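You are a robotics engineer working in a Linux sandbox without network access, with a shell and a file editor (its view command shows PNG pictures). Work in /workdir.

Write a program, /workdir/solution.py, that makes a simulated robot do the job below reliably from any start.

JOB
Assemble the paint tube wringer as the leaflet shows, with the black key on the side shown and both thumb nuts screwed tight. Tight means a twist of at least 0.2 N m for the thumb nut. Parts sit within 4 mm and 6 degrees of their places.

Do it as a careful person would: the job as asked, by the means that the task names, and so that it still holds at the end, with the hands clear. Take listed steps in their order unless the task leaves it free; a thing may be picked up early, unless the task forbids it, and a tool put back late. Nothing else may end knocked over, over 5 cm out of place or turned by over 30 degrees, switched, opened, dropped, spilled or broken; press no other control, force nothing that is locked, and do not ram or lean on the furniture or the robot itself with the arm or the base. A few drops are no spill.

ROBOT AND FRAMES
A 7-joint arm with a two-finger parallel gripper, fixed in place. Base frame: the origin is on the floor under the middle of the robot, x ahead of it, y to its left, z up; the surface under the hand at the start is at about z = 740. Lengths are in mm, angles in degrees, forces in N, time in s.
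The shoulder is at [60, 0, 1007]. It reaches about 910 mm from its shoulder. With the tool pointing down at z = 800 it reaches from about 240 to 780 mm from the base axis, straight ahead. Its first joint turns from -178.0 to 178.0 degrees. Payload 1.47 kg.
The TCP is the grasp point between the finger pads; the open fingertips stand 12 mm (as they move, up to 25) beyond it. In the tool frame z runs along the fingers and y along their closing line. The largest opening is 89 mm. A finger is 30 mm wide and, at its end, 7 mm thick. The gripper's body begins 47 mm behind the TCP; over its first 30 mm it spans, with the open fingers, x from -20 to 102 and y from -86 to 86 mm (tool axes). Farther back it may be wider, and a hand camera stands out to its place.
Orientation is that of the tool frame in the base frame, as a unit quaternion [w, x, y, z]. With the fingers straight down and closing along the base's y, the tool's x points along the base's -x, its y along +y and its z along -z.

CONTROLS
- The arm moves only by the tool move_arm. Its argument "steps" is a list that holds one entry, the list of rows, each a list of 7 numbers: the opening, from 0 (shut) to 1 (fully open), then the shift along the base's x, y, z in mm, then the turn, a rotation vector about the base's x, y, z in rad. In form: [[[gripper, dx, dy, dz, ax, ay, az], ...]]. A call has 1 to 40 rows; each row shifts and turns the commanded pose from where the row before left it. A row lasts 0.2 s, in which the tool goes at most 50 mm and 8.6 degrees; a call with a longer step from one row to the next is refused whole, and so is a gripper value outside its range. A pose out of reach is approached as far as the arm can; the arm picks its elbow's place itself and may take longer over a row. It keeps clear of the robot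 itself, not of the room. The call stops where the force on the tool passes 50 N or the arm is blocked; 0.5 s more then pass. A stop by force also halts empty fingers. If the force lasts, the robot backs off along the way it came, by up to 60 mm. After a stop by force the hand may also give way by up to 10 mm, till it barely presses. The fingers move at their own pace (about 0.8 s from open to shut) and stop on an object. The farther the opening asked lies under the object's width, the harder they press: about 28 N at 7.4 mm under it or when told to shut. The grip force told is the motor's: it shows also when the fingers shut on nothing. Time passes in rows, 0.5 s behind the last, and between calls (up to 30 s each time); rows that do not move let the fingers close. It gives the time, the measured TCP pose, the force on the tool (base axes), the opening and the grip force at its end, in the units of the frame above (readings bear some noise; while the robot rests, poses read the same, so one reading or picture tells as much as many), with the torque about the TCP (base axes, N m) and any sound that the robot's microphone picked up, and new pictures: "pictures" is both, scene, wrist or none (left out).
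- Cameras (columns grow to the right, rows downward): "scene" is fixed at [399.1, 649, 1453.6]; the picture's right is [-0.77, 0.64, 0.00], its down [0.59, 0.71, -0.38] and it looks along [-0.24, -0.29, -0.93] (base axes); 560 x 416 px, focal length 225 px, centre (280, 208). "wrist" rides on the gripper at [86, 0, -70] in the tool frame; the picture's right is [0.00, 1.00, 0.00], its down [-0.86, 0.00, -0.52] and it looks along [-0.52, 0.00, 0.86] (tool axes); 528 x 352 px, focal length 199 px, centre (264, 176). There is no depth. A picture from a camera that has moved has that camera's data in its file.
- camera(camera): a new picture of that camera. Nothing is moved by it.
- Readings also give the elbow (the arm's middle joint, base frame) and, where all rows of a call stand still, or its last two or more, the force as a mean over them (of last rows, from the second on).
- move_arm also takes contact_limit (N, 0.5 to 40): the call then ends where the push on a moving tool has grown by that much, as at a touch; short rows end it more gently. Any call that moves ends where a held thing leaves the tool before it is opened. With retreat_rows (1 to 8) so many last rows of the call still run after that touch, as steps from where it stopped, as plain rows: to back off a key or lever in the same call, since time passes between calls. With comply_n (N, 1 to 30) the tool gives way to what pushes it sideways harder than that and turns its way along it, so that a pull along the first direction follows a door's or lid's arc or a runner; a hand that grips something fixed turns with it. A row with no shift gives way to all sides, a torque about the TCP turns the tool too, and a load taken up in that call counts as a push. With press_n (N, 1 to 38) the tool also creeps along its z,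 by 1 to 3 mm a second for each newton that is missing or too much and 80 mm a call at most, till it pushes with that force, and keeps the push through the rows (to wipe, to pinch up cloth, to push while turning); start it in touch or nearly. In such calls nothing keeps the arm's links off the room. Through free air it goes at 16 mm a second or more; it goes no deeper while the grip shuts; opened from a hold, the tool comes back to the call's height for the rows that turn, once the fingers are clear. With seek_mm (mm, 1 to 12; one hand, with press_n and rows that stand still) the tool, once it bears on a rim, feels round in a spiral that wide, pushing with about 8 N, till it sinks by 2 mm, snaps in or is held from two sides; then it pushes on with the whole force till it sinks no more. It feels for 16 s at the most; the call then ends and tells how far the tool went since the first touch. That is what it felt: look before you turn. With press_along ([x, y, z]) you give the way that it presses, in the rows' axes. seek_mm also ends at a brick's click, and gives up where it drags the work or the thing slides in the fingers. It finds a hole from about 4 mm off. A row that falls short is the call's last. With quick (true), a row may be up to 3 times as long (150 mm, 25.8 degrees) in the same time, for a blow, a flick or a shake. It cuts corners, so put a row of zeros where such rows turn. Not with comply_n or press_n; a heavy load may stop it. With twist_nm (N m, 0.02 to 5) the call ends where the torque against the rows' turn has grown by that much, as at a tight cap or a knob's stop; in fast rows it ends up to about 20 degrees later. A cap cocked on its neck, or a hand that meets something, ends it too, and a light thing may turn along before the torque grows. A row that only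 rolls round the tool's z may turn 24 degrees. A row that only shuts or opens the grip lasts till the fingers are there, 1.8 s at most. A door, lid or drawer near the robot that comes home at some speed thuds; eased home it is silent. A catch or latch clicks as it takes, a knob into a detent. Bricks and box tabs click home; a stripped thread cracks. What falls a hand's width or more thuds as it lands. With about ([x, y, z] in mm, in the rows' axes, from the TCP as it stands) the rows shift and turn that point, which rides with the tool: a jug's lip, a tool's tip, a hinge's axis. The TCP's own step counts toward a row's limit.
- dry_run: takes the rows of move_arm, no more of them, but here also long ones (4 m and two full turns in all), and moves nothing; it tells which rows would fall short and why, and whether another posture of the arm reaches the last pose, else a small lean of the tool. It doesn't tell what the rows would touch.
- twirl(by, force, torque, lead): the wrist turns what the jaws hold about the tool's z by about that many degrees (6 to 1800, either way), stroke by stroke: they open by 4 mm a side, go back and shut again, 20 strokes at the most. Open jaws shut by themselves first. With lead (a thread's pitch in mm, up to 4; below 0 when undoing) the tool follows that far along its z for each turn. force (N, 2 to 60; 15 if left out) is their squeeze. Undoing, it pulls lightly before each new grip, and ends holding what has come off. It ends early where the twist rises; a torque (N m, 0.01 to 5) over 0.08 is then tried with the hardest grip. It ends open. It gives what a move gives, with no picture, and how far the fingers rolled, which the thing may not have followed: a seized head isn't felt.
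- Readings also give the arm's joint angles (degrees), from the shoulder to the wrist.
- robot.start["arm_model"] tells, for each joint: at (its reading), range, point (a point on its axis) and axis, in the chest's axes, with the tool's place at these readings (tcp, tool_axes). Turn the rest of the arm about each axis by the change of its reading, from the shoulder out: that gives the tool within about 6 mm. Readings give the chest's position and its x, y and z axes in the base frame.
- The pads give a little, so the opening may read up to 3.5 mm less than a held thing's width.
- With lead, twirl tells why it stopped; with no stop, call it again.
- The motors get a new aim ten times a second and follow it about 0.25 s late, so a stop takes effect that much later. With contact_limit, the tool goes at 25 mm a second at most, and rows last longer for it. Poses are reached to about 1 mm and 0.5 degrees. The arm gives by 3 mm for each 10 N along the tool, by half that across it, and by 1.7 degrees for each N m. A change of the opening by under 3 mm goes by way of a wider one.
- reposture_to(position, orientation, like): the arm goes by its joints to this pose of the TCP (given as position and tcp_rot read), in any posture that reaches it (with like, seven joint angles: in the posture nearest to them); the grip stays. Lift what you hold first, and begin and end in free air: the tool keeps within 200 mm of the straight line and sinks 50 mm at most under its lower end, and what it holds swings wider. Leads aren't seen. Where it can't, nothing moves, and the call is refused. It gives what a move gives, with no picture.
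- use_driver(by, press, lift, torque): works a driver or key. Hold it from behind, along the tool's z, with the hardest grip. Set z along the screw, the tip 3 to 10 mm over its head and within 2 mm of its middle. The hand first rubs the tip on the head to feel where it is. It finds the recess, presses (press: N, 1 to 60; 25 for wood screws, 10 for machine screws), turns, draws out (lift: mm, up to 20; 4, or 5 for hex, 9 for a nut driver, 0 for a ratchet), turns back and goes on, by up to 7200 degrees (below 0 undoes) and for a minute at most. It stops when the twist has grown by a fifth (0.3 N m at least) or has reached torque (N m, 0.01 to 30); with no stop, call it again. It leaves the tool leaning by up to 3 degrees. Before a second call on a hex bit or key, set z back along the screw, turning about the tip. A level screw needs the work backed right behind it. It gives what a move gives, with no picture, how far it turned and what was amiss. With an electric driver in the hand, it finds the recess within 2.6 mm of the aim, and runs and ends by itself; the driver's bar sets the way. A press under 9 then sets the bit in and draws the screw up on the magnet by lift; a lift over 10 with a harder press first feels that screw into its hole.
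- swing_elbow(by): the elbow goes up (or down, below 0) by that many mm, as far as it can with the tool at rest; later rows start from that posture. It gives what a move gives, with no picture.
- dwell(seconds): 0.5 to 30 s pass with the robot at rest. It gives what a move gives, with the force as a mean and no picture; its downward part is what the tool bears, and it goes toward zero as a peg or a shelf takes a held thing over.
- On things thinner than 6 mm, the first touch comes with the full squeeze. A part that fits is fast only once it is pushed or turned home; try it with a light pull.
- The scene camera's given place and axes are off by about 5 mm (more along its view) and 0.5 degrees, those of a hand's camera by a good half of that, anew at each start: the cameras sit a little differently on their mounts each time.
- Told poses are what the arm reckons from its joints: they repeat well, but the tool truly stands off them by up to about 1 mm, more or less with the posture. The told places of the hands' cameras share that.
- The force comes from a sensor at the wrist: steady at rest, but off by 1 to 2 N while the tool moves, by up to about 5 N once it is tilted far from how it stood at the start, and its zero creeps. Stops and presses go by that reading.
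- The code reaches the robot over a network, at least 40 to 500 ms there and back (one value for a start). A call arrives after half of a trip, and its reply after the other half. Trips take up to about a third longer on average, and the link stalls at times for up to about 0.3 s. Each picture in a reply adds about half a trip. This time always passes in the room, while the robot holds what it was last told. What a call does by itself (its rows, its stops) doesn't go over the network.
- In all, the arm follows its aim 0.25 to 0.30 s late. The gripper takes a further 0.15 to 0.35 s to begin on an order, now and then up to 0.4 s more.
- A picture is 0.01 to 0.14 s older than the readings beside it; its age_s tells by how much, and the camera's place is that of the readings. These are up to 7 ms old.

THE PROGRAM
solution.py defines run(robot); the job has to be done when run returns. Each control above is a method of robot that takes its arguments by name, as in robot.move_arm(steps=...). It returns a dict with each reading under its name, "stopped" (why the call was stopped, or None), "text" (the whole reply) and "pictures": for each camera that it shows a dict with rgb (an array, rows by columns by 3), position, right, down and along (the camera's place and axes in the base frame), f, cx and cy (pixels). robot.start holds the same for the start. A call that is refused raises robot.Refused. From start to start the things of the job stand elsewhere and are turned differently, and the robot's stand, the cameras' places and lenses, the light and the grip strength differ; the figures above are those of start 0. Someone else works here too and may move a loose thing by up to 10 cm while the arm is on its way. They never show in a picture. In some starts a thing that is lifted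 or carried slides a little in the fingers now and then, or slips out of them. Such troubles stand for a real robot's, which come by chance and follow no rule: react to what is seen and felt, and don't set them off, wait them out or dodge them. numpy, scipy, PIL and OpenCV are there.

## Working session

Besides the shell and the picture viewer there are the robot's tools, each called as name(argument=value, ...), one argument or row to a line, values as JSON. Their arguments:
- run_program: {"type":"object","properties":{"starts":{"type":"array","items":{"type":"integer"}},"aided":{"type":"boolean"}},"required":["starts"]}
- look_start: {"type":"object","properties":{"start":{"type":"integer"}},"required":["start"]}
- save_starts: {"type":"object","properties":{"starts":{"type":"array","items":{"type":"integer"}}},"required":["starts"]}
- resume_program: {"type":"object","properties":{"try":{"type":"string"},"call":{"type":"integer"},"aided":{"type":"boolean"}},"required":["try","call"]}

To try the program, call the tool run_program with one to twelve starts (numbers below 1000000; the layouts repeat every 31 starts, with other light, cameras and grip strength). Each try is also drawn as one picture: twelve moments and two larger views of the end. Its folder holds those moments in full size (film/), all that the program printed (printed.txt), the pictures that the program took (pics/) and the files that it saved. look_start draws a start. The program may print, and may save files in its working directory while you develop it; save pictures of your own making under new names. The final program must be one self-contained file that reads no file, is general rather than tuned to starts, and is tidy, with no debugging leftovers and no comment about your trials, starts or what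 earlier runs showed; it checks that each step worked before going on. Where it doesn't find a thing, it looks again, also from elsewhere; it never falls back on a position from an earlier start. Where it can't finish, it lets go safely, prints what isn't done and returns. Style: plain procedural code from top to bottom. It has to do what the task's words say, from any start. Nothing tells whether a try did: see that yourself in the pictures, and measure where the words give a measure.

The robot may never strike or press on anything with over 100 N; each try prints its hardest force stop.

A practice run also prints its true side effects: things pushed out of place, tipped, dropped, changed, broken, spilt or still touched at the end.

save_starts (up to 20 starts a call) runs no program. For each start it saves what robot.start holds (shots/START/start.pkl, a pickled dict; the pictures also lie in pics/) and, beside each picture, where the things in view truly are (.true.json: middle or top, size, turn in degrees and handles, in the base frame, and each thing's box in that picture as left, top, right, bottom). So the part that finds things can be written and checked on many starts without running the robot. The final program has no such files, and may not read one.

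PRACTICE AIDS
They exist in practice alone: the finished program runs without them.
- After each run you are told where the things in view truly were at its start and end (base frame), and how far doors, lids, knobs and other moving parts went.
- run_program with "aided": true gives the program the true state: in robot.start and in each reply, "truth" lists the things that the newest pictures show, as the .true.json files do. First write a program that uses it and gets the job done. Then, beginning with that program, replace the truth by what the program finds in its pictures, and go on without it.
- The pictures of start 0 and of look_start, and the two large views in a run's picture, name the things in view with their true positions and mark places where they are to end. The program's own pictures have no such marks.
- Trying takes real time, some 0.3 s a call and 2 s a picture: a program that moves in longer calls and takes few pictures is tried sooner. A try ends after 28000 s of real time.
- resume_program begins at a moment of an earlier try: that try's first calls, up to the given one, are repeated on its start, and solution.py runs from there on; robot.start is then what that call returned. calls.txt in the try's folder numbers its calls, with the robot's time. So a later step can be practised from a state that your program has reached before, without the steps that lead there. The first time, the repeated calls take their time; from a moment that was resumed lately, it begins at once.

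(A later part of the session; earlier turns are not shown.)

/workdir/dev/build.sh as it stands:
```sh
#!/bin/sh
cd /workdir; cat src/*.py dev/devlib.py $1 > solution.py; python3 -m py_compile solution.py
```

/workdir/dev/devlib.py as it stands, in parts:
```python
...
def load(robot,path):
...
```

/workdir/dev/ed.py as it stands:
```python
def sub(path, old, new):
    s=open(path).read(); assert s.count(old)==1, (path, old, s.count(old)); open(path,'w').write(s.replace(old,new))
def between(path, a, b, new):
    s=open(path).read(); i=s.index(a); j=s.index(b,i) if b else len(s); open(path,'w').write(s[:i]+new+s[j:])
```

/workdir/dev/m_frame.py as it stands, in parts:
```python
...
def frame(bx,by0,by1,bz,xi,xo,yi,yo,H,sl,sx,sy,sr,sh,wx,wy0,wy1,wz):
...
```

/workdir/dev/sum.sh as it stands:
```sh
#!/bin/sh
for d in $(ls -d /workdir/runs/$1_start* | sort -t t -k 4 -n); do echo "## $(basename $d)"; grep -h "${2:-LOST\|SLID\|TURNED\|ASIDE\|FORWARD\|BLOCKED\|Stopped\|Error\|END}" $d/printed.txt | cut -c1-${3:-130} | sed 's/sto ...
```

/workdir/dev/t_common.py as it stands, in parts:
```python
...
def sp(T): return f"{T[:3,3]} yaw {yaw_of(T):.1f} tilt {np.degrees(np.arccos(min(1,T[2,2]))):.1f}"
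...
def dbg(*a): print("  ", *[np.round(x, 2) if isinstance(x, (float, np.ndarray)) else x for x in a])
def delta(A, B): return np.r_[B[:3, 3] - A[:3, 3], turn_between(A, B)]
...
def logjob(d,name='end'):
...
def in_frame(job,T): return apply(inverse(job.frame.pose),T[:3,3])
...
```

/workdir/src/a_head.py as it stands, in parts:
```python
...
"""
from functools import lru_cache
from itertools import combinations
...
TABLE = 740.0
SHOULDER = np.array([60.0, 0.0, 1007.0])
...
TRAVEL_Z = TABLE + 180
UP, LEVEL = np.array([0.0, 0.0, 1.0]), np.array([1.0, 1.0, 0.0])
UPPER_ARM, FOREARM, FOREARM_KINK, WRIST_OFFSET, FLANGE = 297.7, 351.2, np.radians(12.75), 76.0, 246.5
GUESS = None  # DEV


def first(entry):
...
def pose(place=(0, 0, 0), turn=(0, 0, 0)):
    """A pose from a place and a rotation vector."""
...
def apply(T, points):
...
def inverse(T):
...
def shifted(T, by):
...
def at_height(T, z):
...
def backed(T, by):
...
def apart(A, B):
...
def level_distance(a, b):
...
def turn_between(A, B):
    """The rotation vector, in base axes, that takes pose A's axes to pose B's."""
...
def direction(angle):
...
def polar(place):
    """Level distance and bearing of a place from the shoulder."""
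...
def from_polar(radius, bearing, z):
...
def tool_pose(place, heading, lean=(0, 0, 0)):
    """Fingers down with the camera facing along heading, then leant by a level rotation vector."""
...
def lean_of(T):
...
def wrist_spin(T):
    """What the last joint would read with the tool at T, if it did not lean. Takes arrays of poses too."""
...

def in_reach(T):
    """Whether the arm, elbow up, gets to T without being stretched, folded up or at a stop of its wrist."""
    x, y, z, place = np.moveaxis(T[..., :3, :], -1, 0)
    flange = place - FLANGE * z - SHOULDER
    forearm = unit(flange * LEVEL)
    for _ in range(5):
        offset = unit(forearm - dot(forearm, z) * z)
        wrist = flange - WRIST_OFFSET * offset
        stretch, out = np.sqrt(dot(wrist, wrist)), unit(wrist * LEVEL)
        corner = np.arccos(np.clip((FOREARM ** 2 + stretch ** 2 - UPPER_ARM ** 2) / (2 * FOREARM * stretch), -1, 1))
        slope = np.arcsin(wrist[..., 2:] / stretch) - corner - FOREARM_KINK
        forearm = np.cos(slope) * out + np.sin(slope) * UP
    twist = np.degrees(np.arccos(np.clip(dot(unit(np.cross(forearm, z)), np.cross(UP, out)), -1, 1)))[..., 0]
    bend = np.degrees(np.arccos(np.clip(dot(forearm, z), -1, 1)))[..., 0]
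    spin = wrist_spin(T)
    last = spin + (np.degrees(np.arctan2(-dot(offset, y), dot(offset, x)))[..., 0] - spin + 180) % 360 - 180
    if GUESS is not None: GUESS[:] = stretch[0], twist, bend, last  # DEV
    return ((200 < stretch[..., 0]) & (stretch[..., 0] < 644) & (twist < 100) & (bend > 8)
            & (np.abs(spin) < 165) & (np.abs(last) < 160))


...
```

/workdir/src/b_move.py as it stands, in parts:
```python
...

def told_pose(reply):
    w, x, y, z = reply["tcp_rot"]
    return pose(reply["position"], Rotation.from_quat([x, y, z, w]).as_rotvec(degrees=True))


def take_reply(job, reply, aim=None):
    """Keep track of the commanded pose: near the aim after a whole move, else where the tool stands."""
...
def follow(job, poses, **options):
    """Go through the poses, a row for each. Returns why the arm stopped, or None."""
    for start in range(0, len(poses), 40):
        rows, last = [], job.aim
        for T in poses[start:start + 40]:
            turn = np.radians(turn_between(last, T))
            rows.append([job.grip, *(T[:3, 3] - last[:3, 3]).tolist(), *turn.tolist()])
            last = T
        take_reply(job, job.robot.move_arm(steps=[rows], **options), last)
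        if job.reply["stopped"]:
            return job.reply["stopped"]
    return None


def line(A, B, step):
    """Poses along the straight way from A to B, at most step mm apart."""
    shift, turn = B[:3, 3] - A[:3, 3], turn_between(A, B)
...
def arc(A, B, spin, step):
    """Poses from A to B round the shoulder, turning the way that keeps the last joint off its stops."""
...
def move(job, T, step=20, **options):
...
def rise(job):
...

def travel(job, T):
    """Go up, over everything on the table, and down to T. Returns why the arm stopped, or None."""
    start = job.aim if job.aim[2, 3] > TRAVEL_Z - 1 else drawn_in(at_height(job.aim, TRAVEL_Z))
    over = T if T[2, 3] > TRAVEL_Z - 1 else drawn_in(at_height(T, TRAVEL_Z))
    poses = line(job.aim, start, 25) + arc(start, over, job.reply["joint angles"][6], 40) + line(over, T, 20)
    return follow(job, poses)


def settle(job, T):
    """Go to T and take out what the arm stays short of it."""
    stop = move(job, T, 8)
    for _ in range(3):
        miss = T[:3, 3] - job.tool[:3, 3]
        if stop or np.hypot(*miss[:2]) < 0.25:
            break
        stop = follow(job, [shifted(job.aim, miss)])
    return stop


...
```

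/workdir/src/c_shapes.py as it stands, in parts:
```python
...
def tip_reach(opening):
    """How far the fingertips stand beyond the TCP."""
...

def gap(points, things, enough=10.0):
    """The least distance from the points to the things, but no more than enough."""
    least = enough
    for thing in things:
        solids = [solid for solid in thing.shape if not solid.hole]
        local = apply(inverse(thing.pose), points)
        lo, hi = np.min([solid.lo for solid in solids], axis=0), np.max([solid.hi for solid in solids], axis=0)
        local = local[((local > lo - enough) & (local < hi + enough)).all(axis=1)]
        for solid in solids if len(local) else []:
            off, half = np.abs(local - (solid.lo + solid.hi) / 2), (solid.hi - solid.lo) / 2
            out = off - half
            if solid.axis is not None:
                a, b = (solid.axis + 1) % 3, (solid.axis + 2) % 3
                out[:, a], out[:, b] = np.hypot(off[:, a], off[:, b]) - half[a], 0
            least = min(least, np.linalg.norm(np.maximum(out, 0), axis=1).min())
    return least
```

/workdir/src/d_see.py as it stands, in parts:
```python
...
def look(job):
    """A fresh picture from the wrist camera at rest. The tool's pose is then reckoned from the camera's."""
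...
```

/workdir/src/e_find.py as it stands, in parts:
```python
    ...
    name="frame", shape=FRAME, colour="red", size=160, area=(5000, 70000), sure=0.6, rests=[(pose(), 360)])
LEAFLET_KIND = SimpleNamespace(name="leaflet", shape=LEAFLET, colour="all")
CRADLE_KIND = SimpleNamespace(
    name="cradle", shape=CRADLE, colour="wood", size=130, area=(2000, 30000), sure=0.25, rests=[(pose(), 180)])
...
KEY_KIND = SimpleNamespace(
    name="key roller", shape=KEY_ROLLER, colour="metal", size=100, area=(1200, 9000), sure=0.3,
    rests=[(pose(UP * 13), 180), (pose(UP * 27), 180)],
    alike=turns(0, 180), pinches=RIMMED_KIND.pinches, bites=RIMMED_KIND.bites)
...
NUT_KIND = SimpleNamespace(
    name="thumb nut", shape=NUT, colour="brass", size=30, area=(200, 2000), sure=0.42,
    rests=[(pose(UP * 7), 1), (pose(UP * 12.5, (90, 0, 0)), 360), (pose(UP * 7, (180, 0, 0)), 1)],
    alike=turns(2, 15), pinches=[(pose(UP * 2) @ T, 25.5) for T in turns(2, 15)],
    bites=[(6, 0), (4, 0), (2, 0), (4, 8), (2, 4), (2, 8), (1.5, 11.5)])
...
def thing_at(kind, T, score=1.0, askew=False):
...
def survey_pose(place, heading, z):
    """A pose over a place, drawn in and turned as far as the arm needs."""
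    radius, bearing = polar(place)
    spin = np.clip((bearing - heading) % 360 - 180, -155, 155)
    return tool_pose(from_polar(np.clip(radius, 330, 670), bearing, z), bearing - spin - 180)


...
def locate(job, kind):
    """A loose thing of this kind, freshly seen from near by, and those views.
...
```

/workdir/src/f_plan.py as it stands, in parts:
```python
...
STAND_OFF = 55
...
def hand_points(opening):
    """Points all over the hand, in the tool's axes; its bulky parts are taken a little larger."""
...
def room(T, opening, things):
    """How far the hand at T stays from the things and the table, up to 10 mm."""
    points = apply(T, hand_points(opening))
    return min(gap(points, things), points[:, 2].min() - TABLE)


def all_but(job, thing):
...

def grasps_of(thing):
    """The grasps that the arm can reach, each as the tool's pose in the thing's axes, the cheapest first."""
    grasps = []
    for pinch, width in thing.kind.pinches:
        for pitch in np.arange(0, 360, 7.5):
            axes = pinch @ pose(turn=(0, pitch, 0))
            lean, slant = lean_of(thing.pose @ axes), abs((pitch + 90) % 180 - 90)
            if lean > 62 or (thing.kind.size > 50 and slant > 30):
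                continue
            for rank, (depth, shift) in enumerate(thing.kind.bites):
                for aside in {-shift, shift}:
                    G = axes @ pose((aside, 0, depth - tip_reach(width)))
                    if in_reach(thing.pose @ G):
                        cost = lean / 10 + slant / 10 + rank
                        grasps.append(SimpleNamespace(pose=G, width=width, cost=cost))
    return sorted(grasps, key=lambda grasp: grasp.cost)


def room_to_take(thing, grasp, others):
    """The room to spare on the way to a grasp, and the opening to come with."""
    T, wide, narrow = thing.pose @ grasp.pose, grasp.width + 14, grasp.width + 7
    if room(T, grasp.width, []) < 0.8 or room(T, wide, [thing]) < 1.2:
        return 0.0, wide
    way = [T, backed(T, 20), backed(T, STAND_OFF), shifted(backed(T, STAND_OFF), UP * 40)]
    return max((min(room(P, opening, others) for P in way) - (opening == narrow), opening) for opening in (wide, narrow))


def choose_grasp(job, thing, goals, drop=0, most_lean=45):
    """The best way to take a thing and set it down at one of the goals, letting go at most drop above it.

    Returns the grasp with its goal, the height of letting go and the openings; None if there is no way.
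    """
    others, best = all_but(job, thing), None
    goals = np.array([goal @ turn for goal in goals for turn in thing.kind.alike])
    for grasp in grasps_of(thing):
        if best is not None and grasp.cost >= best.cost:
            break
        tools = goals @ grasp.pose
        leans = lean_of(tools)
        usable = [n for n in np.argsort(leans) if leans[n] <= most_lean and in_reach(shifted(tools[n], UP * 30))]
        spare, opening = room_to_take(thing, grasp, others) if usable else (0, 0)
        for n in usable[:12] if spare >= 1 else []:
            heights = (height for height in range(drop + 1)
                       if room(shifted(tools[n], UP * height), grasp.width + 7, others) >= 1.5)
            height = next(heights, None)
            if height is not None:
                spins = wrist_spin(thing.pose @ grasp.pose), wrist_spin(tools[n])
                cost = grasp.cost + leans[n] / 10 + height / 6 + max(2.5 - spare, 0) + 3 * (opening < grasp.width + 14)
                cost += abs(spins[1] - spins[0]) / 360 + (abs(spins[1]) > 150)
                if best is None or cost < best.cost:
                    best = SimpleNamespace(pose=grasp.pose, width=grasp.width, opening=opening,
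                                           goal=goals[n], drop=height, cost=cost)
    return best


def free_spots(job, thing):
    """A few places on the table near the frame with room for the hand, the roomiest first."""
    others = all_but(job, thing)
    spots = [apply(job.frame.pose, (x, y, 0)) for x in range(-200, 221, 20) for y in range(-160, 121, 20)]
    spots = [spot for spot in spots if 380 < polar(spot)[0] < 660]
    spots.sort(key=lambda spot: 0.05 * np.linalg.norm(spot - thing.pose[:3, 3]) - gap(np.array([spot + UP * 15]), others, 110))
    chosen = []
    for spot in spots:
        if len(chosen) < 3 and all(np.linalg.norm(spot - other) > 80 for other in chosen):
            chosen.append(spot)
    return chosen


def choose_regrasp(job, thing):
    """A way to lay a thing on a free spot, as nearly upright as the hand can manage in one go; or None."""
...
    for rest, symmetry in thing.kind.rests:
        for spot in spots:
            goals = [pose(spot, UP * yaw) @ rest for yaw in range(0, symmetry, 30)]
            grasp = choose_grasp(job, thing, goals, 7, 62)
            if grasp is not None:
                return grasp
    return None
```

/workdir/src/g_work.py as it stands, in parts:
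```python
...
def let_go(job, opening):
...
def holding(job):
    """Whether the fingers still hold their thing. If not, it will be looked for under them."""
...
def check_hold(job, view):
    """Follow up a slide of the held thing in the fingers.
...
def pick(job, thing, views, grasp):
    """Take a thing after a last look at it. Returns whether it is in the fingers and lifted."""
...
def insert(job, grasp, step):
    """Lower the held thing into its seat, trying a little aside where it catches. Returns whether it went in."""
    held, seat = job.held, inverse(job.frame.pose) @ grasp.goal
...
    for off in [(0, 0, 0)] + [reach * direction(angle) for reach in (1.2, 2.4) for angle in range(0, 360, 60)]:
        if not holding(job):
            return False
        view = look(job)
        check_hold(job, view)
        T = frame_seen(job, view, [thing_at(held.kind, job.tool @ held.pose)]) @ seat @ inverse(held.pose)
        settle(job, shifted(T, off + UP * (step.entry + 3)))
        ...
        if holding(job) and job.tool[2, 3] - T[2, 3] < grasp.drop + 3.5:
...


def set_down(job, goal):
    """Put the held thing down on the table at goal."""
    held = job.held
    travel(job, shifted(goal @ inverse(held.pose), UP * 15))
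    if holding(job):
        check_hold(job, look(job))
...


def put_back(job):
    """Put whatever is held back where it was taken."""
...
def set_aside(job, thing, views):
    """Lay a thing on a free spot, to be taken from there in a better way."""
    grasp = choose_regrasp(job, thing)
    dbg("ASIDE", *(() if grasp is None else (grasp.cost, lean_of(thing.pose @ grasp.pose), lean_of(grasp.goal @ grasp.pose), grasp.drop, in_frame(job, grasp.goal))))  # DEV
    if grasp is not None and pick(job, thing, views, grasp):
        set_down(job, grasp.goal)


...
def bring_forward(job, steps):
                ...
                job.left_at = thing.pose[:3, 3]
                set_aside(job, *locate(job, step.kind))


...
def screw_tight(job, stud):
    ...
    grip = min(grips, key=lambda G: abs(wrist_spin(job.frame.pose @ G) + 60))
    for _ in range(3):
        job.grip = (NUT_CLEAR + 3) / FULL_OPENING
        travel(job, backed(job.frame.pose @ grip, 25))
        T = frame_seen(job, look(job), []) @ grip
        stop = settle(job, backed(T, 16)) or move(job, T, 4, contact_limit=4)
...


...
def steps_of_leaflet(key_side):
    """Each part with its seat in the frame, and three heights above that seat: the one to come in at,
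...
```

```bash
cd /workdir && python3 - <<'E'
exec(open('dev/ed.py').read())
p='src/a_head.py'
sub(p,'''def in_reach(T):
    """Whether the arm, elbow up, gets to T without being stretched, folded up or at a stop of its wrist."""''','''def posture(T):
    """With the tool at T and the elbow up: the way from shoulder to wrist, and the last three joints' angles."""''')
between(p,'''    if GUESS is not None''',None,'''    return stretch[..., 0], twist, bend, last


def in_reach(T):
    """Whether the arm gets to T without being stretched, folded up or near a stop of its wrist."""
    stretch, twist, bend, last = posture(T)
    return (200 < stretch) & (stretch < MOST_STRETCH) & (twist < 100) & (bend > 8) & (np.abs([last, wrist_spin(T)]).max(axis=0) < 160)


def drawn_in(T):
    """T, brought as much nearer to the shoulder as the arm needs."""
    while posture(T)[0] > MOST_STRETCH:
        T = shifted(T, -4 * direction(polar(T[:3, 3])[1]))
    return T


''')
sub(p,'GUESS = None  # DEV\n','MOST_STRETCH = 645.0\n')
p='src/b_move.py'
sub(p,'''            return job.reply["stopped"]
    return None
''','''            return job.reply["stopped"]
        if apart(job.tool, last) > 8:
            dbg("SHORT", delta(last, job.tool), job.reply["joint angles"], job.reply["text"][:300])  # DEV
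            return FELL_SHORT
    return None
''')
sub(p,'''def told_pose(''','''FELL_SHORT = "the arm fell short"


def told_pose(''')
between(p,'def travel(','def settle(','''def raise_elbow(job, allowed):
    """Swing the elbow back up if it has wandered off to one side by more than allowed."""
    aside = (job.reply["elbow"] - SHOULDER) @ direction(polar(job.tool[:3, 3] - FLANGE * job.tool[:3, 2])[1] + 90)
    if abs(aside) > allowed:
        before = job.reply["joint angles"]  # DEV
        take_reply(job, job.robot.swing_elbow(by=300))
        dbg("ELBOW", aside, before, job.reply["joint angles"], job.reply["stopped"])  # DEV


def travel(job, T):
    """Go up, over everything on the table, and down to T. Returns why the arm stopped, or None."""
    over = T if T[2, 3] > TRAVEL_Z - 1 else drawn_in(at_height(T, TRAVEL_Z))
    for allowed in (150, 0, 0):
        if job.aim[2, 3] > TRAVEL_Z - 1 or not allowed:
            raise_elbow(job, allowed)
        start = job.aim if job.aim[2, 3] > TRAVEL_Z - 1 else drawn_in(at_height(job.aim, TRAVEL_Z))
        stop = follow(job, line(job.aim, start, 25) + arc(start, over, job.reply["joint angles"][6], 40) + line(over, T, 20))
        if stop != FELL_SHORT:
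            break
    return stop


''')
sub(p,'''        if stop or np.hypot(*miss[:2]) < 0.25:''','''        if stop or np.hypot(*miss[:2]) < 0.25:''')
p='src/e_find.py'
sub(p,'np.clip(radius, 330, 670)','np.clip(radius, 380, 670)')
p='src/f_plan.py'
between(p,'def grasps_of(','def room_to_take(','''def grasps_of(thing):
    """The grasps that the arm can reach, each as the tool's pose in the thing's axes, the cheapest first."""
    grasps = []
    for pinch, width in thing.kind.pinches:
        for pitch in np.arange(0, 360, 7.5):
            axes = pinch @ pose(turn=(0, pitch, 0))
            lean, slant = lean_of(thing.pose @ axes), abs((pitch + 90) % 180 - 90)
            if lean < 62 and (thing.kind.size < 50 or slant <= 30):
                grasps += [SimpleNamespace(pose=axes @ pose((aside, 0, depth - tip_reach(width))), width=width,
                                           cost=lean / 10 + slant / 10 + rank)
                           for rank, (depth, shift) in enumerate(thing.kind.bites) for aside in {-shift, shift}]
    tools = thing.pose @ np.reshape([grasp.pose for grasp in grasps], (-1, 4, 4))
    reached = in_reach(tools) & in_reach(backed(tools, STAND_OFF))
    return sorted((grasp for grasp, good in zip(grasps, reached) if good), key=lambda grasp: grasp.cost)


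''')
sub(p,'''        usable = [n for n in np.argsort(leans) if leans[n] <= most_lean and in_reach(shifted(tools[n], UP * 30))]
''','''        good = (leans <= most_lean) & in_reach(tools) & in_reach(shifted(tools, UP * 60))
        usable = [n for n in np.argsort(leans) if good[n]]
''')
between(p,'def choose_regrasp(',None,'''def choose_regrasp(job, thing):
    """A way to lay a thing on a free spot: upright, or else so that the next grasp can set it upright; or None."""
    def ways(spot, rest, symmetry):
        return [pose(spot, UP * yaw) @ rest for yaw in range(0, symmetry, 30)]

    kind = thing.kind
    spots = [spot for spot in free_spots(job, thing) if level_distance(spot, thing.pose[:3, 3]) > 30]
    cleared = SimpleNamespace(**{**vars(job), "loose": [other for other in job.loose if other is not thing]})
    for number, rest in enumerate(kind.rests):
        for spot in spots:
            goals, upright = ways(spot, *rest), ways(spot, *kind.rests[0])
            if number > 0:
                goals = [goal for goal in goals if choose_grasp(cleared, thing_at(kind, goal), upright, 7, 62)] or goals
            grasp = choose_grasp(job, thing, goals, 7, 62)
            if grasp is not None:
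                return grasp
    return None


''')
p='src/g_work.py'
sub(p,'''    travel(job, shifted(grasp.goal @ inverse(held.pose), UP * step.clear))
''','''    if travel(job, shifted(grasp.goal @ inverse(held.pose), UP * step.clear)):
        return False
''')
sub(p,'''    travel(job, shifted(goal @ inverse(held.pose), UP * 15))
    if holding(job):''','''    stop = travel(job, shifted(goal @ inverse(held.pose), UP * 15))
    if holding(job):''')
E
sed -n '/^def set_down/,/^def sits/p' src/g_work.py
cat > dev/t27.py <<'E'
exec(open('/workdir/dev/t_common.py').read())
# planner on every logged layout
def plan(job,thing,step):
    out=[]
    for k in range(4):
        g=choose_grasp(job,thing,[job.frame.pose@step.seat],step.drop); d=g is not None
        g=g or choose_regrasp(job,thing)
        if g is None: out.append('NONE'); break
        out.append('%s%.0f/%.0f'%('' if d else 'A',lean_of(thing.pose@g.pose),lean_of(g.goal@g.pose)))
        if d: break
        thing.pose=g.goal
    return '>'.join(out)
if sys.argv[1:]:
  for dd in sum([sorted(glob.glob('runs/'+a)) for a in sys.argv[1:]],[]):
    n=dd[5:]
    job=logjob(n,'s0'); out=[]; t0=time.time()
    for step in steps_of_leaflet(1):
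        c=[t for t in job.loose if t.kind is step.kind and t.score>t.kind.sure]
        if c:
            thing=min(c,key=lambda t:apart(t.pose,job.frame.pose)); r=polar(thing.pose[:3,3])[0]
            p=plan(job,thing,step)
            if p!='0/0': out.append('%s r%.0f %s'%(step.kind.name[:3],r,p))
            job.loose=[t for t in job.loose if t is not thing]
        else: out.append(step.kind.name[:3]+'?')
        job.fitted.append(thing_at(step.kind,job.frame.pose@step.seat))
    print(n,'%.0fs'%(time.time()-t0),*out,sep=' | ')
E
python3 dev/t27.py '022_start*' '020_start*' 2>&1 | cut -c1-200
```

```text
def set_down(job, goal):
    """Put the held thing down on the table at goal."""
    held = job.held
    stop = travel(job, shifted(goal @ inverse(held.pose), UP * 15))
    if holding(job):
        check_hold(job, look(job))
        stop = move(job, shifted(goal @ inverse(held.pose), -UP * 4), 4, contact_limit=3)
        dbg("set down", stop, delta(goal, job.tool @ held.pose))  # DEV
        let_go(job, held.width + 10)
        job.loose.append(thing_at(held.kind, goal))
        job.left_at = goal[:3, 3]


def put_back(job):
    """Put whatever is held back where it was taken."""
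    if holding(job):
        set_down(job, job.held.home)


def sits(job, kind, seat, within=3.0):
Still running in the background as job /tmp/bash_jobs.1000/6580930e23f9 (pid 5318).
```

```bash
cd /workdir && kill -- -$(cat /tmp/bash_jobs.1000/6580930e23f9/pid); timeout 100 python3 -u -c "
import faulthandler,sys; faulthandler.dump_traceback_later(40,exit=True); sys.argv=['x','022_start*']
exec(open('dev/t27.py').read())" 2>&1 | cut -c1-200
```

```text
/workdir/src/a_head.py:115: RuntimeWarning: divide by zero encountered in divide
  back, out = x + x[..., 2:] / (1 - z[..., 2:]) * (z - UP), (place - SHOULDER) * LEVEL
/workdir/src/a_head.py:115: RuntimeWarning: invalid value encountered in multiply
  back, out = x + x[..., 2:] / (1 - z[..., 2:]) * (z - UP), (place - SHOULDER) * LEVEL
numpy/_core/numeric.py:1753: RuntimeWarning: invalid value encountered in multiply
  multiply(a1, b2, out=cp0)
numpy/_core/numeric.py:1757: RuntimeWarning: invalid value encountered in multiply
  multiply(a0, b2, out=tmp)
numpy/_core/numeric.py:1761: RuntimeWarning: invalid value encountered in subtract
  cp2 -= tmp
022_start16 | 16s | rim r646 22/0
022_start17 | 18s
Timeout (0:00:40)!
Thread 0x00007f15ccad1780 (most recent call first):
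  File "/workdir/src/a_head.py", line 38 in apply
  File "/workdir/src/c_shapes.py", line 143 in gap
  File "/workdir/src/f_plan.py", line 16 in room
  File "/workdir/src/f_plan.py", line 65 in <genexpr>
  File "/workdir/src/f_plan.py", line 66 in choose_grasp
  File "<string>", line 6 in plan
  File "<string>", line 21 in <module>
  File "<string>", line 3 in <module>
```

```bash
cd /workdir && python3 - <<'E'
exec(open('dev/ed.py').read())
sub('src/a_head.py','(1 - z[..., 2:])','(1.000001 - z[..., 2:])')
between('src/c_shapes.py','def gap(','        for solid in solids if len','''def gap(points, things, enough=10.0):
    """The least distance from the points to the things, but no more than enough."""
    least = enough
    for thing in things:
        solids = [solid for solid in thing.shape if not solid.hole]
        lo, hi = np.min([solid.lo for solid in solids], axis=0), np.max([solid.hi for solid in solids], axis=0)
        top = apply(thing.pose, (lo + hi) / 2)[2] + np.abs(thing.pose[2, :3]) @ (hi - lo) / 2
        local = apply(inverse(thing.pose), points[points[:, 2] < top + enough])
        local = local[((local > lo - enough) & (local < hi + enough)).all(axis=1)]
''')
p='src/f_plan.py'
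sub(p,'''    """How far the hand at T stays from the things and the table, up to 10 mm."""
    points = apply(T, hand_points(opening))
    return min(gap(points, things), points[:, 2].min() - TABLE)''','''    """How far the hand at T stays from the things and the table, up to 4 mm."""
    points = apply(T, hand_points(opening))
    near = [thing for thing in things if apart(thing.pose, T) < 260 + thing.kind.size]
    return min(gap(points[points[:, 2] < TABLE + 270], near, 4.0), points[:, 2].min() - TABLE)''')
sub('src/e_find.py','colour="all")','colour="all", size=420)')
between(p,'def choose_grasp(','def free_spots(','''def height_to_let_go(T, opening, others, most):
    """The least height above T, up to most, at which there is room to open the fingers; or None."""
    height = 0.0
    while height <= most:
        lack = 1.5 - room(shifted(T, UP * height), opening, others)
        if lack <= 0:
            return height
        height += np.ceil(lack)
    return None


def choose_grasp(job, thing, goals, drop=0, most_lean=45):
    """The best way to take a thing and set it down at one of the goals, letting go at most drop above it.

    Returns the grasp with its goal, the height of letting go and the openings; None if there is no way.
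    """
    others, best = all_but(job, thing), SimpleNamespace(cost=np.inf)
    goals = np.array([goal @ turn for goal in goals for turn in thing.kind.alike])
    for grasp in grasps_of(thing):
        if grasp.cost >= best.cost:
            break
        tools = goals @ grasp.pose
        leans, spins = lean_of(tools), wrist_spin(tools)
        costs = grasp.cost + leans / 10 + np.abs(spins - wrist_spin(thing.pose @ grasp.pose)) / 360 + (np.abs(spins) > 150)
        good = (leans <= most_lean) & (costs < best.cost) & in_reach(tools) & in_reach(shifted(tools, UP * 60))
        spare, opening = room_to_take(thing, grasp, others) if good.any() else (0, 0)
        if spare < 1:
            continue
        costs += max(2.5 - spare, 0) + 3 * (opening < grasp.width + 14)
        for n in [n for n in np.argsort(costs) if good[n]][:12]:
            height = height_to_let_go(tools[n], grasp.width + 7, others, min(drop, 6 * (best.cost - costs[n])))
            if height is not None:
                best = SimpleNamespace(pose=grasp.pose, width=grasp.width, opening=opening,
                                       goal=goals[n], drop=height, cost=costs[n] + height / 6)
    return best if best.cost < np.inf else None


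''')
sub(p,'''    return max((min(room(P, opening, others) for P in way) - (opening == narrow), opening) for opening in (wide, narrow))
''','''    spare = min(room(P, wide, others) for P in way)
    return (spare, wide) if spare >= 2.5 else max((spare, wide), (min(room(P, narrow, others) for P in way) - 1, narrow))
''')
E
export OMP_NUM_THREADS=1 OPENBLAS_NUM_THREADS=1; timeout 500 python3 -u dev/t27.py '022_start*' '020_start*' 2>&1 | cut -c1-200
```

```text
022_start16 | 2s | rim r646 22/0
022_start17 | 1s
022_start18 | 1s
022_start19 | 4s | key r752 24/24 | bea r542 8/8 | bea r784 A15/15>0/0
022_start20 | 1s
022_start21 | 1s | key r751 22/22
022_start22 | 1s | key r720 7/8
022_start23 | 1s | bea r615 8/8
022_start24 | 1s
022_start25 | 1s
022_start26 | 1s | key r736 7/7
022_start9 | 1s | bea r804 30/30
020_start1 | 3s | rim r767 15/0 | key r835 30/30 | bea r720 A8/7>0/0 | thu r573 8/7
020_start10 | 1s | thu r740 7/7
020_start11 | 63s | thu r764 NONE
020_start12 | 2s | bea r631 15/15
020_start13 | 1s
020_start14 | 4s | rim r731 17/21 | key r787 17/17
020_start15 | 1s | key r732 7/8
020_start3 | 1s
020_start5 | 1s
020_start7 | 7s | key r764 NONE
020_start8 | 1s | thu r771 15/15
020_start9 | 68s | bea r804 30/30 | thu r750 NONE
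```

```bash
cd /workdir && export OMP_NUM_THREADS=1 OPENBLAS_NUM_THREADS=1; grep -h "grasp" runs/020_start7/printed.txt | head -3; grep -h "grasp" runs/020_start11/printed.txt | head -30 | tail -3; cat > dev/t28.py <<'E'
exec(open('/workdir/dev/t_common.py').read())
for n,kind,k in (('020_start7',KEY_KIND,1),('020_start11',NUT_KIND,6)):
    job=logjob(n,'s0'); steps=steps_of_leaflet(1)
    print([(t.kind.name[:3],round(t.score,2),np.round(in_frame(job,t.pose)).tolist()) for t in job.loose])
    job.fitted=[thing_at(s.kind,job.frame.pose@s.seat) for s in steps[:k]]
    thing=max([t for t in job.loose if t.kind is kind],key=lambda t:polar(t.pose[:3,3])[0])
    job.loose=[t for t in job.loose if t is thing or t.kind is CRADLE_KIND]
    G=grasps_of(thing); print(len(G),sp(thing.pose))
    for g in G[:6]:
        T=thing.pose@g.pose
        print(round(g.cost,1),round(lean_of(T)),np.round(posture(T)),np.round(posture(backed(T,55))[0]),room_to_take(thing,g,all_but(job,thing)),[round(min(room(P,g.width+7,[o]) for P in (T,backed(T,55))),1) for o in all_but(job,thing)])
    print(max(room_to_take(thing,g,all_but(job,thing))[0] for g in G), max(room_to_take(thing,g,[job.frame,job.leaflet])[0] for g in G))
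E
python3 dev/t28.py | cut -c1-400
```

```text
   grasp True 2.73 0.0 0.0 16
   grasp True 2.93 10.59 10.59 0
   grasp True 0.22 0.01 0.0 0
   grasp True 0.1 0.0 0.0 0
   grasp True 0.08 0.01 0.0 0
   grasp True 2.46 7.45 7.5 0
[('thu', np.float64(0.81), [-114.0, -100.0, 7.0]), ('bri', np.float64(0.8), [206.0, 23.0, -0.0]), ('thu', np.float64(0.78), [222.0, -115.0, 7.0]), ('bea', np.float64(0.71), [15.0, 123.0, 17.0]), ('bea', np.float64(0.67), [154.0, -57.0, 16.0]), ('rim', np.float64(0.56), [-198.0, 6.0, 27.0]), ('key', np.float64(0.33), [-265.0, 74.0, 14.0]), ('cra', np.float64(0.3), [-222.0, 35.0, 0.0])]
618 [199.18 750.97 753.96] yaw -4.9 tilt 0.0
1.5 15 [623.   2.  46. -97.] 609.0 (0.0, 40) [np.float64(0.6), np.float64(0.6), np.float64(0.6), np.float64(0.0)]
1.5 15 [623.   2.  46.  83.] 609.0 (0.0, 40) [np.float64(0.6), np.float64(0.6), np.float64(0.6), np.float64(0.0)]
2.3 23 [594.   5.  30.  80.] 572.0 (0.0, 40) [np.float64(-2.0), np.float64(-2.0), np.float64(-2.0), np.float64(-2.0)]
2.3 23 [ 594.    5.   30. -100.] 572.0 (0.0, 40) [np.float64(-2.0), np.float64(-2.0), np.float64(-2.0), np.float64(-2.0)]
2.4 17 [621.   9.  45. -87.] 607.0 (0.0, 40) [np.float64(-1.2), np.float64(-1.2), np.float64(-1.2), np.float64(-1.2)]
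2.4 17 [621.   9.  45.  93.] 607.0 (0.0, 40) [np.float64(-1.2), np.float64(-1.2), np.float64(-1.2), np.float64(-1.2)]
0.0 4.0
[('thu', np.float64(0.91), [30.0, 104.0, 7.0]), ('thu', np.float64(0.84), [130.0, -56.0, 7.0]), ('bea', np.float64(0.82), [-10.0, -177.0, 16.0]), ('bri', np.float64(0.81), [161.0, 65.0, -0.0]), ('bea', np.float64(0.7), [240.0, -165.0, 16.0]), ('rim', np.float64(0.58), [-255.0, -137.0, 27.0]), ('key', np.float64(0.54), [-226.0, -66.0, 27.0]), ('cra', np.float64(0.35), [-241.0, -101.0, 0.0]), ('cra'
938 [534.82 597.91 746.97] yaw -0.0 tilt 0.0
3.0 15 [623.   3.  46. -11.] 609.0 (0.0, 39.5) [np.float64(-0.3), np.float64(-0.3), np.float64(-0.3), np.float64(-0.3), np.float64(-0.3), np.float64(-0.3), np.float64(-0.3), np.float64(-0.3), np.float64(-0.3), np.float64(-0.3), np.float64(-0.3)]
3.0 15 [622.   3.  45.   9.] 609.0 (0.0, 39.5) [np.float64(-0.3), np.float64(-0.3), np.float64(-0.3), np.float64(-0.3), np.float64(-0.3), np.float64(-0.3), np.float64(-0.3), np.float64(-0.3), np.float64(-0.3), np.float64(-0.3), np.float64(-0.3)]
3.0 15 [628.   8.  49. -30.] 615.0 (0.0, 39.5) [np.float64(-0.3), np.float64(-0.3), np.float64(-0.3), np.float64(-0.3), np.float64(-0.3), np.float64(-0.3), np.float64(-0.3), np.float64(-0.3), np.float64(-0.3), np.float64(-0.3), np.float64(-0.3)]
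3.0 15 [628.   8.  49. 150.] 615.0 (0.0, 39.5) [np.float64(-0.3), np.float64(-0.3), np.float64(-0.3), np.float64(-0.3), np.float64(-0.3), np.float64(-0.3), np.float64(-0.3), np.float64(-0.3), np.float64(-0.3), np.float64(-0.3), np.float64(-0.3)]
3.0 15 [627.   8.  48.  28.] 614.0 (0.0, 39.5) [np.float64(-0.3), np.float64(-0.3), np.float64(-0.3), np.float64(-0.3), np.float64(-0.3), np.float64(-0.3), np.float64(-0.3), np.float64(-0.3), np.float64(-0.3), np.float64(-0.3), np.float64(-0.3)]
3.0 15 [ 627.    8.   48. -152.] 614.0 (0.0, 39.5) [np.float64(-0.3), np.float64(-0.3), np.float64(-0.3), np.float64(-0.3), np.float64(-0.3), np.float64(-0.3), np.float64(-0.3), np.float64(-0.3), np.float64(-0.3), np.float64(-0.3), np.float64(-0.3)]
0.9900969483391009 4.0
```

```bash
cd /workdir && python3 - <<'E'
exec(open('dev/ed.py').read())
p='src/g_work.py'
between(p,'def set_down(','def put_back(','''def set_down(job, goal):
    """Put the held thing down on the table at goal. Returns whether it got there in the fingers."""
    held = job.held
    travel(job, shifted(goal @ inverse(held.pose), UP * 15))
    if not holding(job):
        return False
    check_hold(job, look(job))
    move(job, shifted(goal @ inverse(held.pose), -UP * 4), 4, contact_limit=3)
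    dbg("set down", job.reply["stopped"], delta(goal, job.tool @ held.pose))  # DEV
    job.loose.append(thing_at(held.kind, goal))
    job.left_at = goal[:3, 3]
    let_go(job, held.width + 10)
    return True


''')
sub(p,'''to be taken from there in a better way."""''','''to be taken from there in a better way. Returns whether that worked."""''')
sub(p,'''    if grasp is not None and pick(job, thing, views, grasp):
        set_down(job, grasp.goal)
''','''    return grasp is not None and pick(job, thing, views, grasp) and set_down(job, grasp.goal)
''')
sub(p,'''                set_aside(job, *locate(job, step.kind))
''','''                for _ in range(3):
                    if set_aside(job, *locate(job, step.kind)):
                        break
''')
sub('dev/sum.sh','BLOCKED','BLOCKED\\|SHORT\\|ELBOW')
E
cat > dev/stress.py <<'E'
_follow=follow; DONE=set(); RNG=[]
def follow(job,poses,**options):
    h=job.held
    if h is not None and hasattr(h,'seen') and not options:
        if not RNG: RNG.append(np.random.default_rng(int(abs(job.frame.pose[0,3])*1000)))
        if not hasattr(h,'left'): h.left=RNG[0].uniform(30,430) if len(job.fitted) not in DONE else 1e9
        last=job.aim
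        for i,T in enumerate(poses[:36]):
            h.left-=apart(last,T); last=T
            if h.left<0:
                DONE.add(len(job.fitted)); h.left=1e9; rows=[]; last=job.aim
                for k,T in enumerate(poses[:i+2]):
                    rows.append([job.grip if k<i-1 else (h.width+12)/89,*(T[:3,3]-last[:3,3]).tolist(),*np.radians(turn_between(last,T)).tolist()]); last=T
                take_reply(job,job.robot.move_arm(steps=[rows]),last)
                job.grip=(h.width+12)/89; _follow(job,[job.aim]*2); job.grip=(h.width+6)/89; _follow(job,[job.aim]); job.reply['opening']=0.0
                return 'dropped'
    return _follow(job,poses,**options)
E
cat > dev/main3.py <<'E'
def run(robot):
    job=load(robot,'/workdir/runs/022_start18/s2.pkl'); job.grip=0
    print(job.reply['joint angles'],job.reply['elbow'],job.tool[:3,3])
    for k in range(2):
        r=robot.swing_elbow(by=300); print(r['text'][:600]); take_reply(job,r)
    print(travel(job,tool_pose(from_polar(500,40,960),220)),job.reply['joint angles'])
    print(move(job,tool_pose(from_polar(800,40,960),220)),job.reply['joint angles'])
E
sh dev/build.sh dev/main3.py
```

```text
(no output)
```

resume_program(
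  try="022_start18",
  call=143,
)

```text
start 18: the program ran to its end; ended at 362 s after 5 calls; force stops 0; side effects: wr block0 is still touched; picture: runs/023_start18/film.png
truly, at the start (base frame, mm): rimmed roller middle [236.0, 596.0, 767.0], turned -75.0 degrees; key roller middle [313.0, 604.0, 767.0], turned -75.0 degrees; bearing block middle [467.0, 463.0, 756.0], turned 132.0 degrees; bearing block middle [610.0, 233.0, 756.0], turned 3.0 degrees; bridge plate middle [441.0, 137.0, 752.0], turned -17.0 degrees; thumb nut middle [576.0, 326.0, 747.0], turned 101.0 degrees; thumb nut middle [493.0, 406.0, 747.0], turned -74.0 degrees; roller cradle middle [273.0, 606.0, 754.0], turned -75.0 degrees; cloud canvas middle [-7.0, 652.0, 751.0], turned -45.0 degrees; lake canvas middle [51.0, 710.0, 751.0], turned 45.0 degrees; mountain canvas middle [109.0, 768.0, 751.0], turned -135.0 degrees; field canvas middle [-65.0, 710.0, 751.0], turned -135.0 degrees; barn canvas middle [-7.0, 768.0, 751.0], turned -45.0 degrees
truly, at the end (base frame, mm): rimmed roller middle [369.0, 405.0, 775.0], turned -45.0 degrees; key roller middle [379.0, 396.0, 801.0], turned -45.0 degrees; bearing block middle [527.0, 391.0, 937.0], turned 130.0 degrees; bearing block middle [610.0, 233.0, 756.0], turned 3.0 degrees; bridge plate middle [441.0, 137.0, 752.0], turned -17.0 degrees; thumb nut middle [576.0, 326.0, 747.0], turned 101.0 degrees; thumb nut middle [493.0, 406.0, 747.0], turned -74.0 degrees; leaflet middle [554.0, 680.0, 873.0], turned -47.0 degrees; roller cradle middle [272.0, 606.0, 754.0], turned -75.0 degrees
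[175.2, -62.4, -93.7, 86.6, -44.7, 99.9, 30.3] [325.1, 30.2, 1139.8] [377.06269109 395.80909145 920.42986214]
time_s: 355.6
position: [376.9, 395.2, 920.5]
tcp_rot: [-0.003, 0.886, 0.427, -0.182]
ft_force: [-0.7, 0.4, -1.0]
torque: [-0.05, -0.1, 0.06]
opening: 20.7
finger_force: 24.9
joint angles: [175.2, -62.4, -93.7, 86.6, -44.7, 99.9, 30.3]
elbow: [325.1, 30.2, 1139.8]
out of reach, approached as far as the arm can: row 1
chest position: [0.1, -0.1, 1007.1]
chest axes: [[1.0, 0.0, 0.0], [0.0, 1.0, 0.0], [0.0, 0.0, 1.0]]
time_s: 356.6
position: [376.9, 395.2, 920.5]
tcp_rot: [-0.003, 0.886, 0.427, -0.182]
ft_force: [-0.5, 0.3, -1.2]
torque: [-0.05, -0.07, 0.05]
opening: 20.7
finger_force: 24.5
joint angles: [175.2, -62.4, -93.7, 86.6, -44.7, 99.9, 30.3]
elbow: [325.1, 30.2, 1139.8]
out of reach, approached as far as the arm can: row 1
chest position: [0.1, -0.1, 1007.1]
chest axes: [[1.0, 0.0, 0.0], [0.0, 1.0, 0.0], [0.0, 0.0, 1.0]]
   ELBOW -174.92 [175.2, -62.4, -93.7, 86.6, -44.7, 99.9, 30.3] [175.2, -62.4, -93.7, 86.6, -44.7, 99.9, 30.3] None
None [149.4, -55.1, -82.3, 106.4, -54.0, 86.9, 37.4]
   SHORT [-140.46 -117.69   -0.19   -0.04    0.4    -0.08] [175.7, -63.3, -91.9, 73.0, -63.4, 96.2, 30.0] time_s: 361.7
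position: [532.0, 396.0, 959.7]
tcp_rot: [-0.0
the arm fell short [175.7, -63.3, -91.9, 73.0, -63.4, 96.2, 30.0]
```

```bash
cd /workdir && python3 - <<'E'
exec(open('dev/ed.py').read())
p='src/b_move.py'
between(p,'def raise_elbow(','def settle(','''def unwind(job):
    """Go high up and bring the arm by its joints back to its plain posture, with the elbow up."""
    bearing = polar(job.tool[:3, 3])[1]
    T = tool_pose(from_polar(470, bearing, TABLE + 330), bearing + 180)
    x, y, z, w = Rotation.from_matrix(T[:3, :3]).as_quat().tolist()
    dbg("UNWIND", job.reply["joint angles"])  # DEV
    rise(job)
    move(job, shifted(job.aim, T[:3, 3] - job.aim[:3, 3]), 30)
    take_reply(job, job.robot.reposture_to(position=T[:3, 3].tolist(), orientation=[w, x, y, z],
                                           like=[float(bearing), 0, 0, 95, 0, 80, 0]))


def travel(job, T):
    """Go up, over everything on the table, and down to T. Returns why the arm stopped, or None."""
    over = T if T[2, 3] > TRAVEL_Z - 1 else drawn_in(at_height(T, TRAVEL_Z))
    sideways = direction(polar(job.tool[:3, 3] - FLANGE * job.tool[:3, 2])[1] + 90)
    stop = None
    for _ in range(2):
        if stop or abs((job.reply["elbow"] - SHOULDER) @ sideways) > 170:
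            unwind(job)
        start = job.aim if job.aim[2, 3] > TRAVEL_Z - 1 else drawn_in(at_height(job.aim, TRAVEL_Z))
        stop = follow(job, line(job.aim, start, 25) + arc(start, over, job.reply["joint angles"][6], 40) + line(over, T, 20))
        if stop != FELL_SHORT:
            break
    return stop


''')
sub('dev/sum.sh','ELBOW','UNWIND')
E
cat > dev/main3.py <<'E'
def run(robot):
    job=load(robot,'/workdir/runs/022_start18/s2.pkl'); job.grip=0
    T=tool_pose(from_polar(500,40,960),220)
    print(travel(job,T),job.reply['joint angles'],job.reply['time_s'],delta(T,job.tool),job.reply['opening'])
    print(move(job,tool_pose(from_polar(800,40,960),220)),job.reply['joint angles'])
    print(move(job,T),delta(T,job.tool))
E
sh dev/build.sh dev/main3.py
```

```text
(no output)
```

resume_program(
  try="022_start18",
  call=143,
)

```text
start 18: the program crashed; ended at 357 s after 2 calls; force stops 0; side effects: wr block0 is still touched; picture: runs/024_start18/film.png
truly, at the start (base frame, mm): rimmed roller middle [236.0, 596.0, 767.0], turned -75.0 degrees; key roller middle [313.0, 604.0, 767.0], turned -75.0 degrees; bearing block middle [467.0, 463.0, 756.0], turned 132.0 degrees; bearing block middle [610.0, 233.0, 756.0], turned 3.0 degrees; bridge plate middle [441.0, 137.0, 752.0], turned -17.0 degrees; thumb nut middle [576.0, 326.0, 747.0], turned 101.0 degrees; thumb nut middle [493.0, 406.0, 747.0], turned -74.0 degrees; roller cradle middle [273.0, 606.0, 754.0], turned -75.0 degrees; cloud canvas middle [-7.0, 652.0, 751.0], turned -45.0 degrees; lake canvas middle [51.0, 710.0, 751.0], turned 45.0 degrees; mountain canvas middle [109.0, 768.0, 751.0], turned -135.0 degrees; field canvas middle [-65.0, 710.0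, 751.0], turned -135.0 degrees; barn canvas middle [-7.0, 768.0, 751.0], turned -45.0 degrees
truly, at the end (base frame, mm): rimmed roller middle [369.0, 405.0, 775.0], turned -45.0 degrees; key roller middle [379.0, 396.0, 801.0], turned -45.0 degrees; bearing block middle [342.0, 358.0, 1051.0], turned 140.0 degrees; bridge plate middle [441.0, 137.0, 752.0], turned -17.0 degrees; thumb nut middle [576.0, 326.0, 747.0], turned 101.0 degrees; roller cradle middle [272.0, 606.0, 754.0], turned -75.0 degrees; leaflet middle [554.0, 680.0, 873.0], turned -47.0 degrees
   UNWIND [175.2, -62.4, -93.7, 86.6, -44.7, 99.9, 30.3]
Traceback (most recent call last):
  File "solution.py", line 1452, in run
    print(travel(job,T),job.reply['joint angles'],job.reply['time_s'],delta(T,job.tool),job.reply['opening'])
          ~~~~~~^^^^^^^
  File "solution.py", line 245, in travel
    unwind(job)
    ~~~~~~^^^^^
  File "solution.py", line 234, in unwind
    take_reply(job, job.robot.reposture_to(position=T[:3, 3].tolist(), orientation=[w, x, y, z],
                    ~~~~~~~~~~~~~~~~~~~~~~^^^^^^^^^^^^^^^^^^^^^^^^^^^^^^^^^^^^^^^^^^^^^^^^^^^^^^
Refused: it found no way there; nothing moved
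```

```bash
cd /workdir && cat > dev/main3.py <<'E'
def run(robot):
    job=load(robot,'/workdir/runs/022_start18/s2.pkl'); job.grip=0
    def rp(T,like,tag):
        x,y,z,w=Rotation.from_matrix(T[:3,:3]).as_quat().tolist()
        try:
            take_reply(job,robot.reposture_to(position=T[:3,3].tolist(),orientation=[w,x,y,z],**({} if like is None else dict(like=[float(a) for a in like]))))
            print(tag,'ok',job.reply['joint angles'],job.reply['time_s'],job.reply['stopped']); return True
        except robot.Refused as e: print(tag,e)
    b=polar(job.tool[:3,3])[1]
    T=tool_pose(from_polar(470,b-15,TABLE+330),b+165)
    print(move(job,T,30),job.reply['joint angles'])
    nat=np.array([b-15,-3,0,95,0,80,0])
    if not rp(T,nat,'nat'):
        r=robot.swing_elbow(by=300); take_reply(job,r); print('swing',r['joint angles'],r['elbow'],r['time_s'])
        rp(T,nat,'nat2')
    r=robot.swing_elbow(by=-120); take_reply(job,r); print('swing',r['joint angles'],r['elbow'],r['time_s'])
    r=robot.swing_elbow(by=300); take_reply(job,r); print('swing',r['joint angles'],r['elbow'],r['time_s'],delta(T,job.tool))
E
sh dev/build.sh dev/main3.py
```

```text
(no output)
```

resume_program(
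  try="022_start18",
  call=143,
)

```text
start 18: the program ran to its end; ended at 364 s after 4 calls; force stops 0; side effects: wr block0 is still touched; picture: runs/025_start18/film.png
truly, at the start (base frame, mm): rimmed roller middle [236.0, 596.0, 767.0], turned -75.0 degrees; key roller middle [313.0, 604.0, 767.0], turned -75.0 degrees; bearing block middle [467.0, 463.0, 756.0], turned 132.0 degrees; bearing block middle [610.0, 233.0, 756.0], turned 3.0 degrees; bridge plate middle [441.0, 137.0, 752.0], turned -17.0 degrees; thumb nut middle [576.0, 326.0, 747.0], turned 101.0 degrees; thumb nut middle [493.0, 406.0, 747.0], turned -74.0 degrees; roller cradle middle [273.0, 606.0, 754.0], turned -75.0 degrees; cloud canvas middle [-7.0, 652.0, 751.0], turned -45.0 degrees; lake canvas middle [51.0, 710.0, 751.0], turned 45.0 degrees; mountain canvas middle [109.0, 768.0, 751.0], turned -135.0 degrees; field canvas middle [-65.0, 710.0, 751.0], turned -135.0 degrees; barn canvas middle [-7.0, 768.0, 751.0], turned -45.0 degrees
truly, at the end (base frame, mm): rimmed roller middle [369.0, 405.0, 775.0], turned -45.0 degrees; key roller middle [379.0, 396.0, 801.0], turned -45.0 degrees; bearing block middle [433.0, 274.0, 1047.0], turned 126.0 degrees; bearing block middle [610.0, 233.0, 756.0], turned 3.0 degrees; bridge plate middle [441.0, 137.0, 752.0], turned -17.0 degrees; thumb nut middle [576.0, 326.0, 747.0], turned 101.0 degrees; thumb nut middle [493.0, 406.0, 747.0], turned -74.0 degrees
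None [142.3, -49.0, -70.7, 98.3, -46.0, 98.9, 35.2]
nat ok [40.5, -1.7, -4.3, 102.0, 0.1, 79.8, -0.2] 359.8 None
swing [139.4, -43.1, -73.1, 99.2, -41.1, 94.6, 31.6] [236.0, -85.1, 1230.7] 362.4
swing [120.1, -11.0, -77.1, 101.9, -11.0, 80.7, 8.7] [127.1, -13.0, 1297.1] 363.8 [ 0.53563906 -0.05105997 -0.18948191 -0.10284991 -0.10411186  0.21229474]
```

```bash
cd /workdir && python3 - <<'E'
exec(open('dev/ed.py').read())
p='src/b_move.py'
between(p,'def unwind(','def travel(','''def unwind(job):
    """Go high up, ease the first joint, and bring the arm by its joints back to its plain posture."""
    bearing = float(polar(job.tool[:3, 3])[1] - 15 * np.sign(job.reply["joint angles"][0]))
    T = tool_pose(from_polar(470, bearing, TABLE + 330), bearing + 180)
    x, y, z, w = Rotation.from_matrix(T[:3, :3]).as_quat().tolist()
    dbg("UNWIND", job.reply["joint angles"])  # DEV
    rise(job)
    move(job, T, 30)
    with suppress(job.robot.Refused):
        take_reply(job, job.robot.reposture_to(position=T[:3, 3].tolist(), orientation=[w, x, y, z],
                                               like=[bearing, 0, 0, 100, 0, 80, 0]))


''')
sub('src/a_head.py','from functools','from contextlib import suppress\nfrom functools')
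E
sh dev/build.sh dev/stress.py
```

```text
(no output)
```

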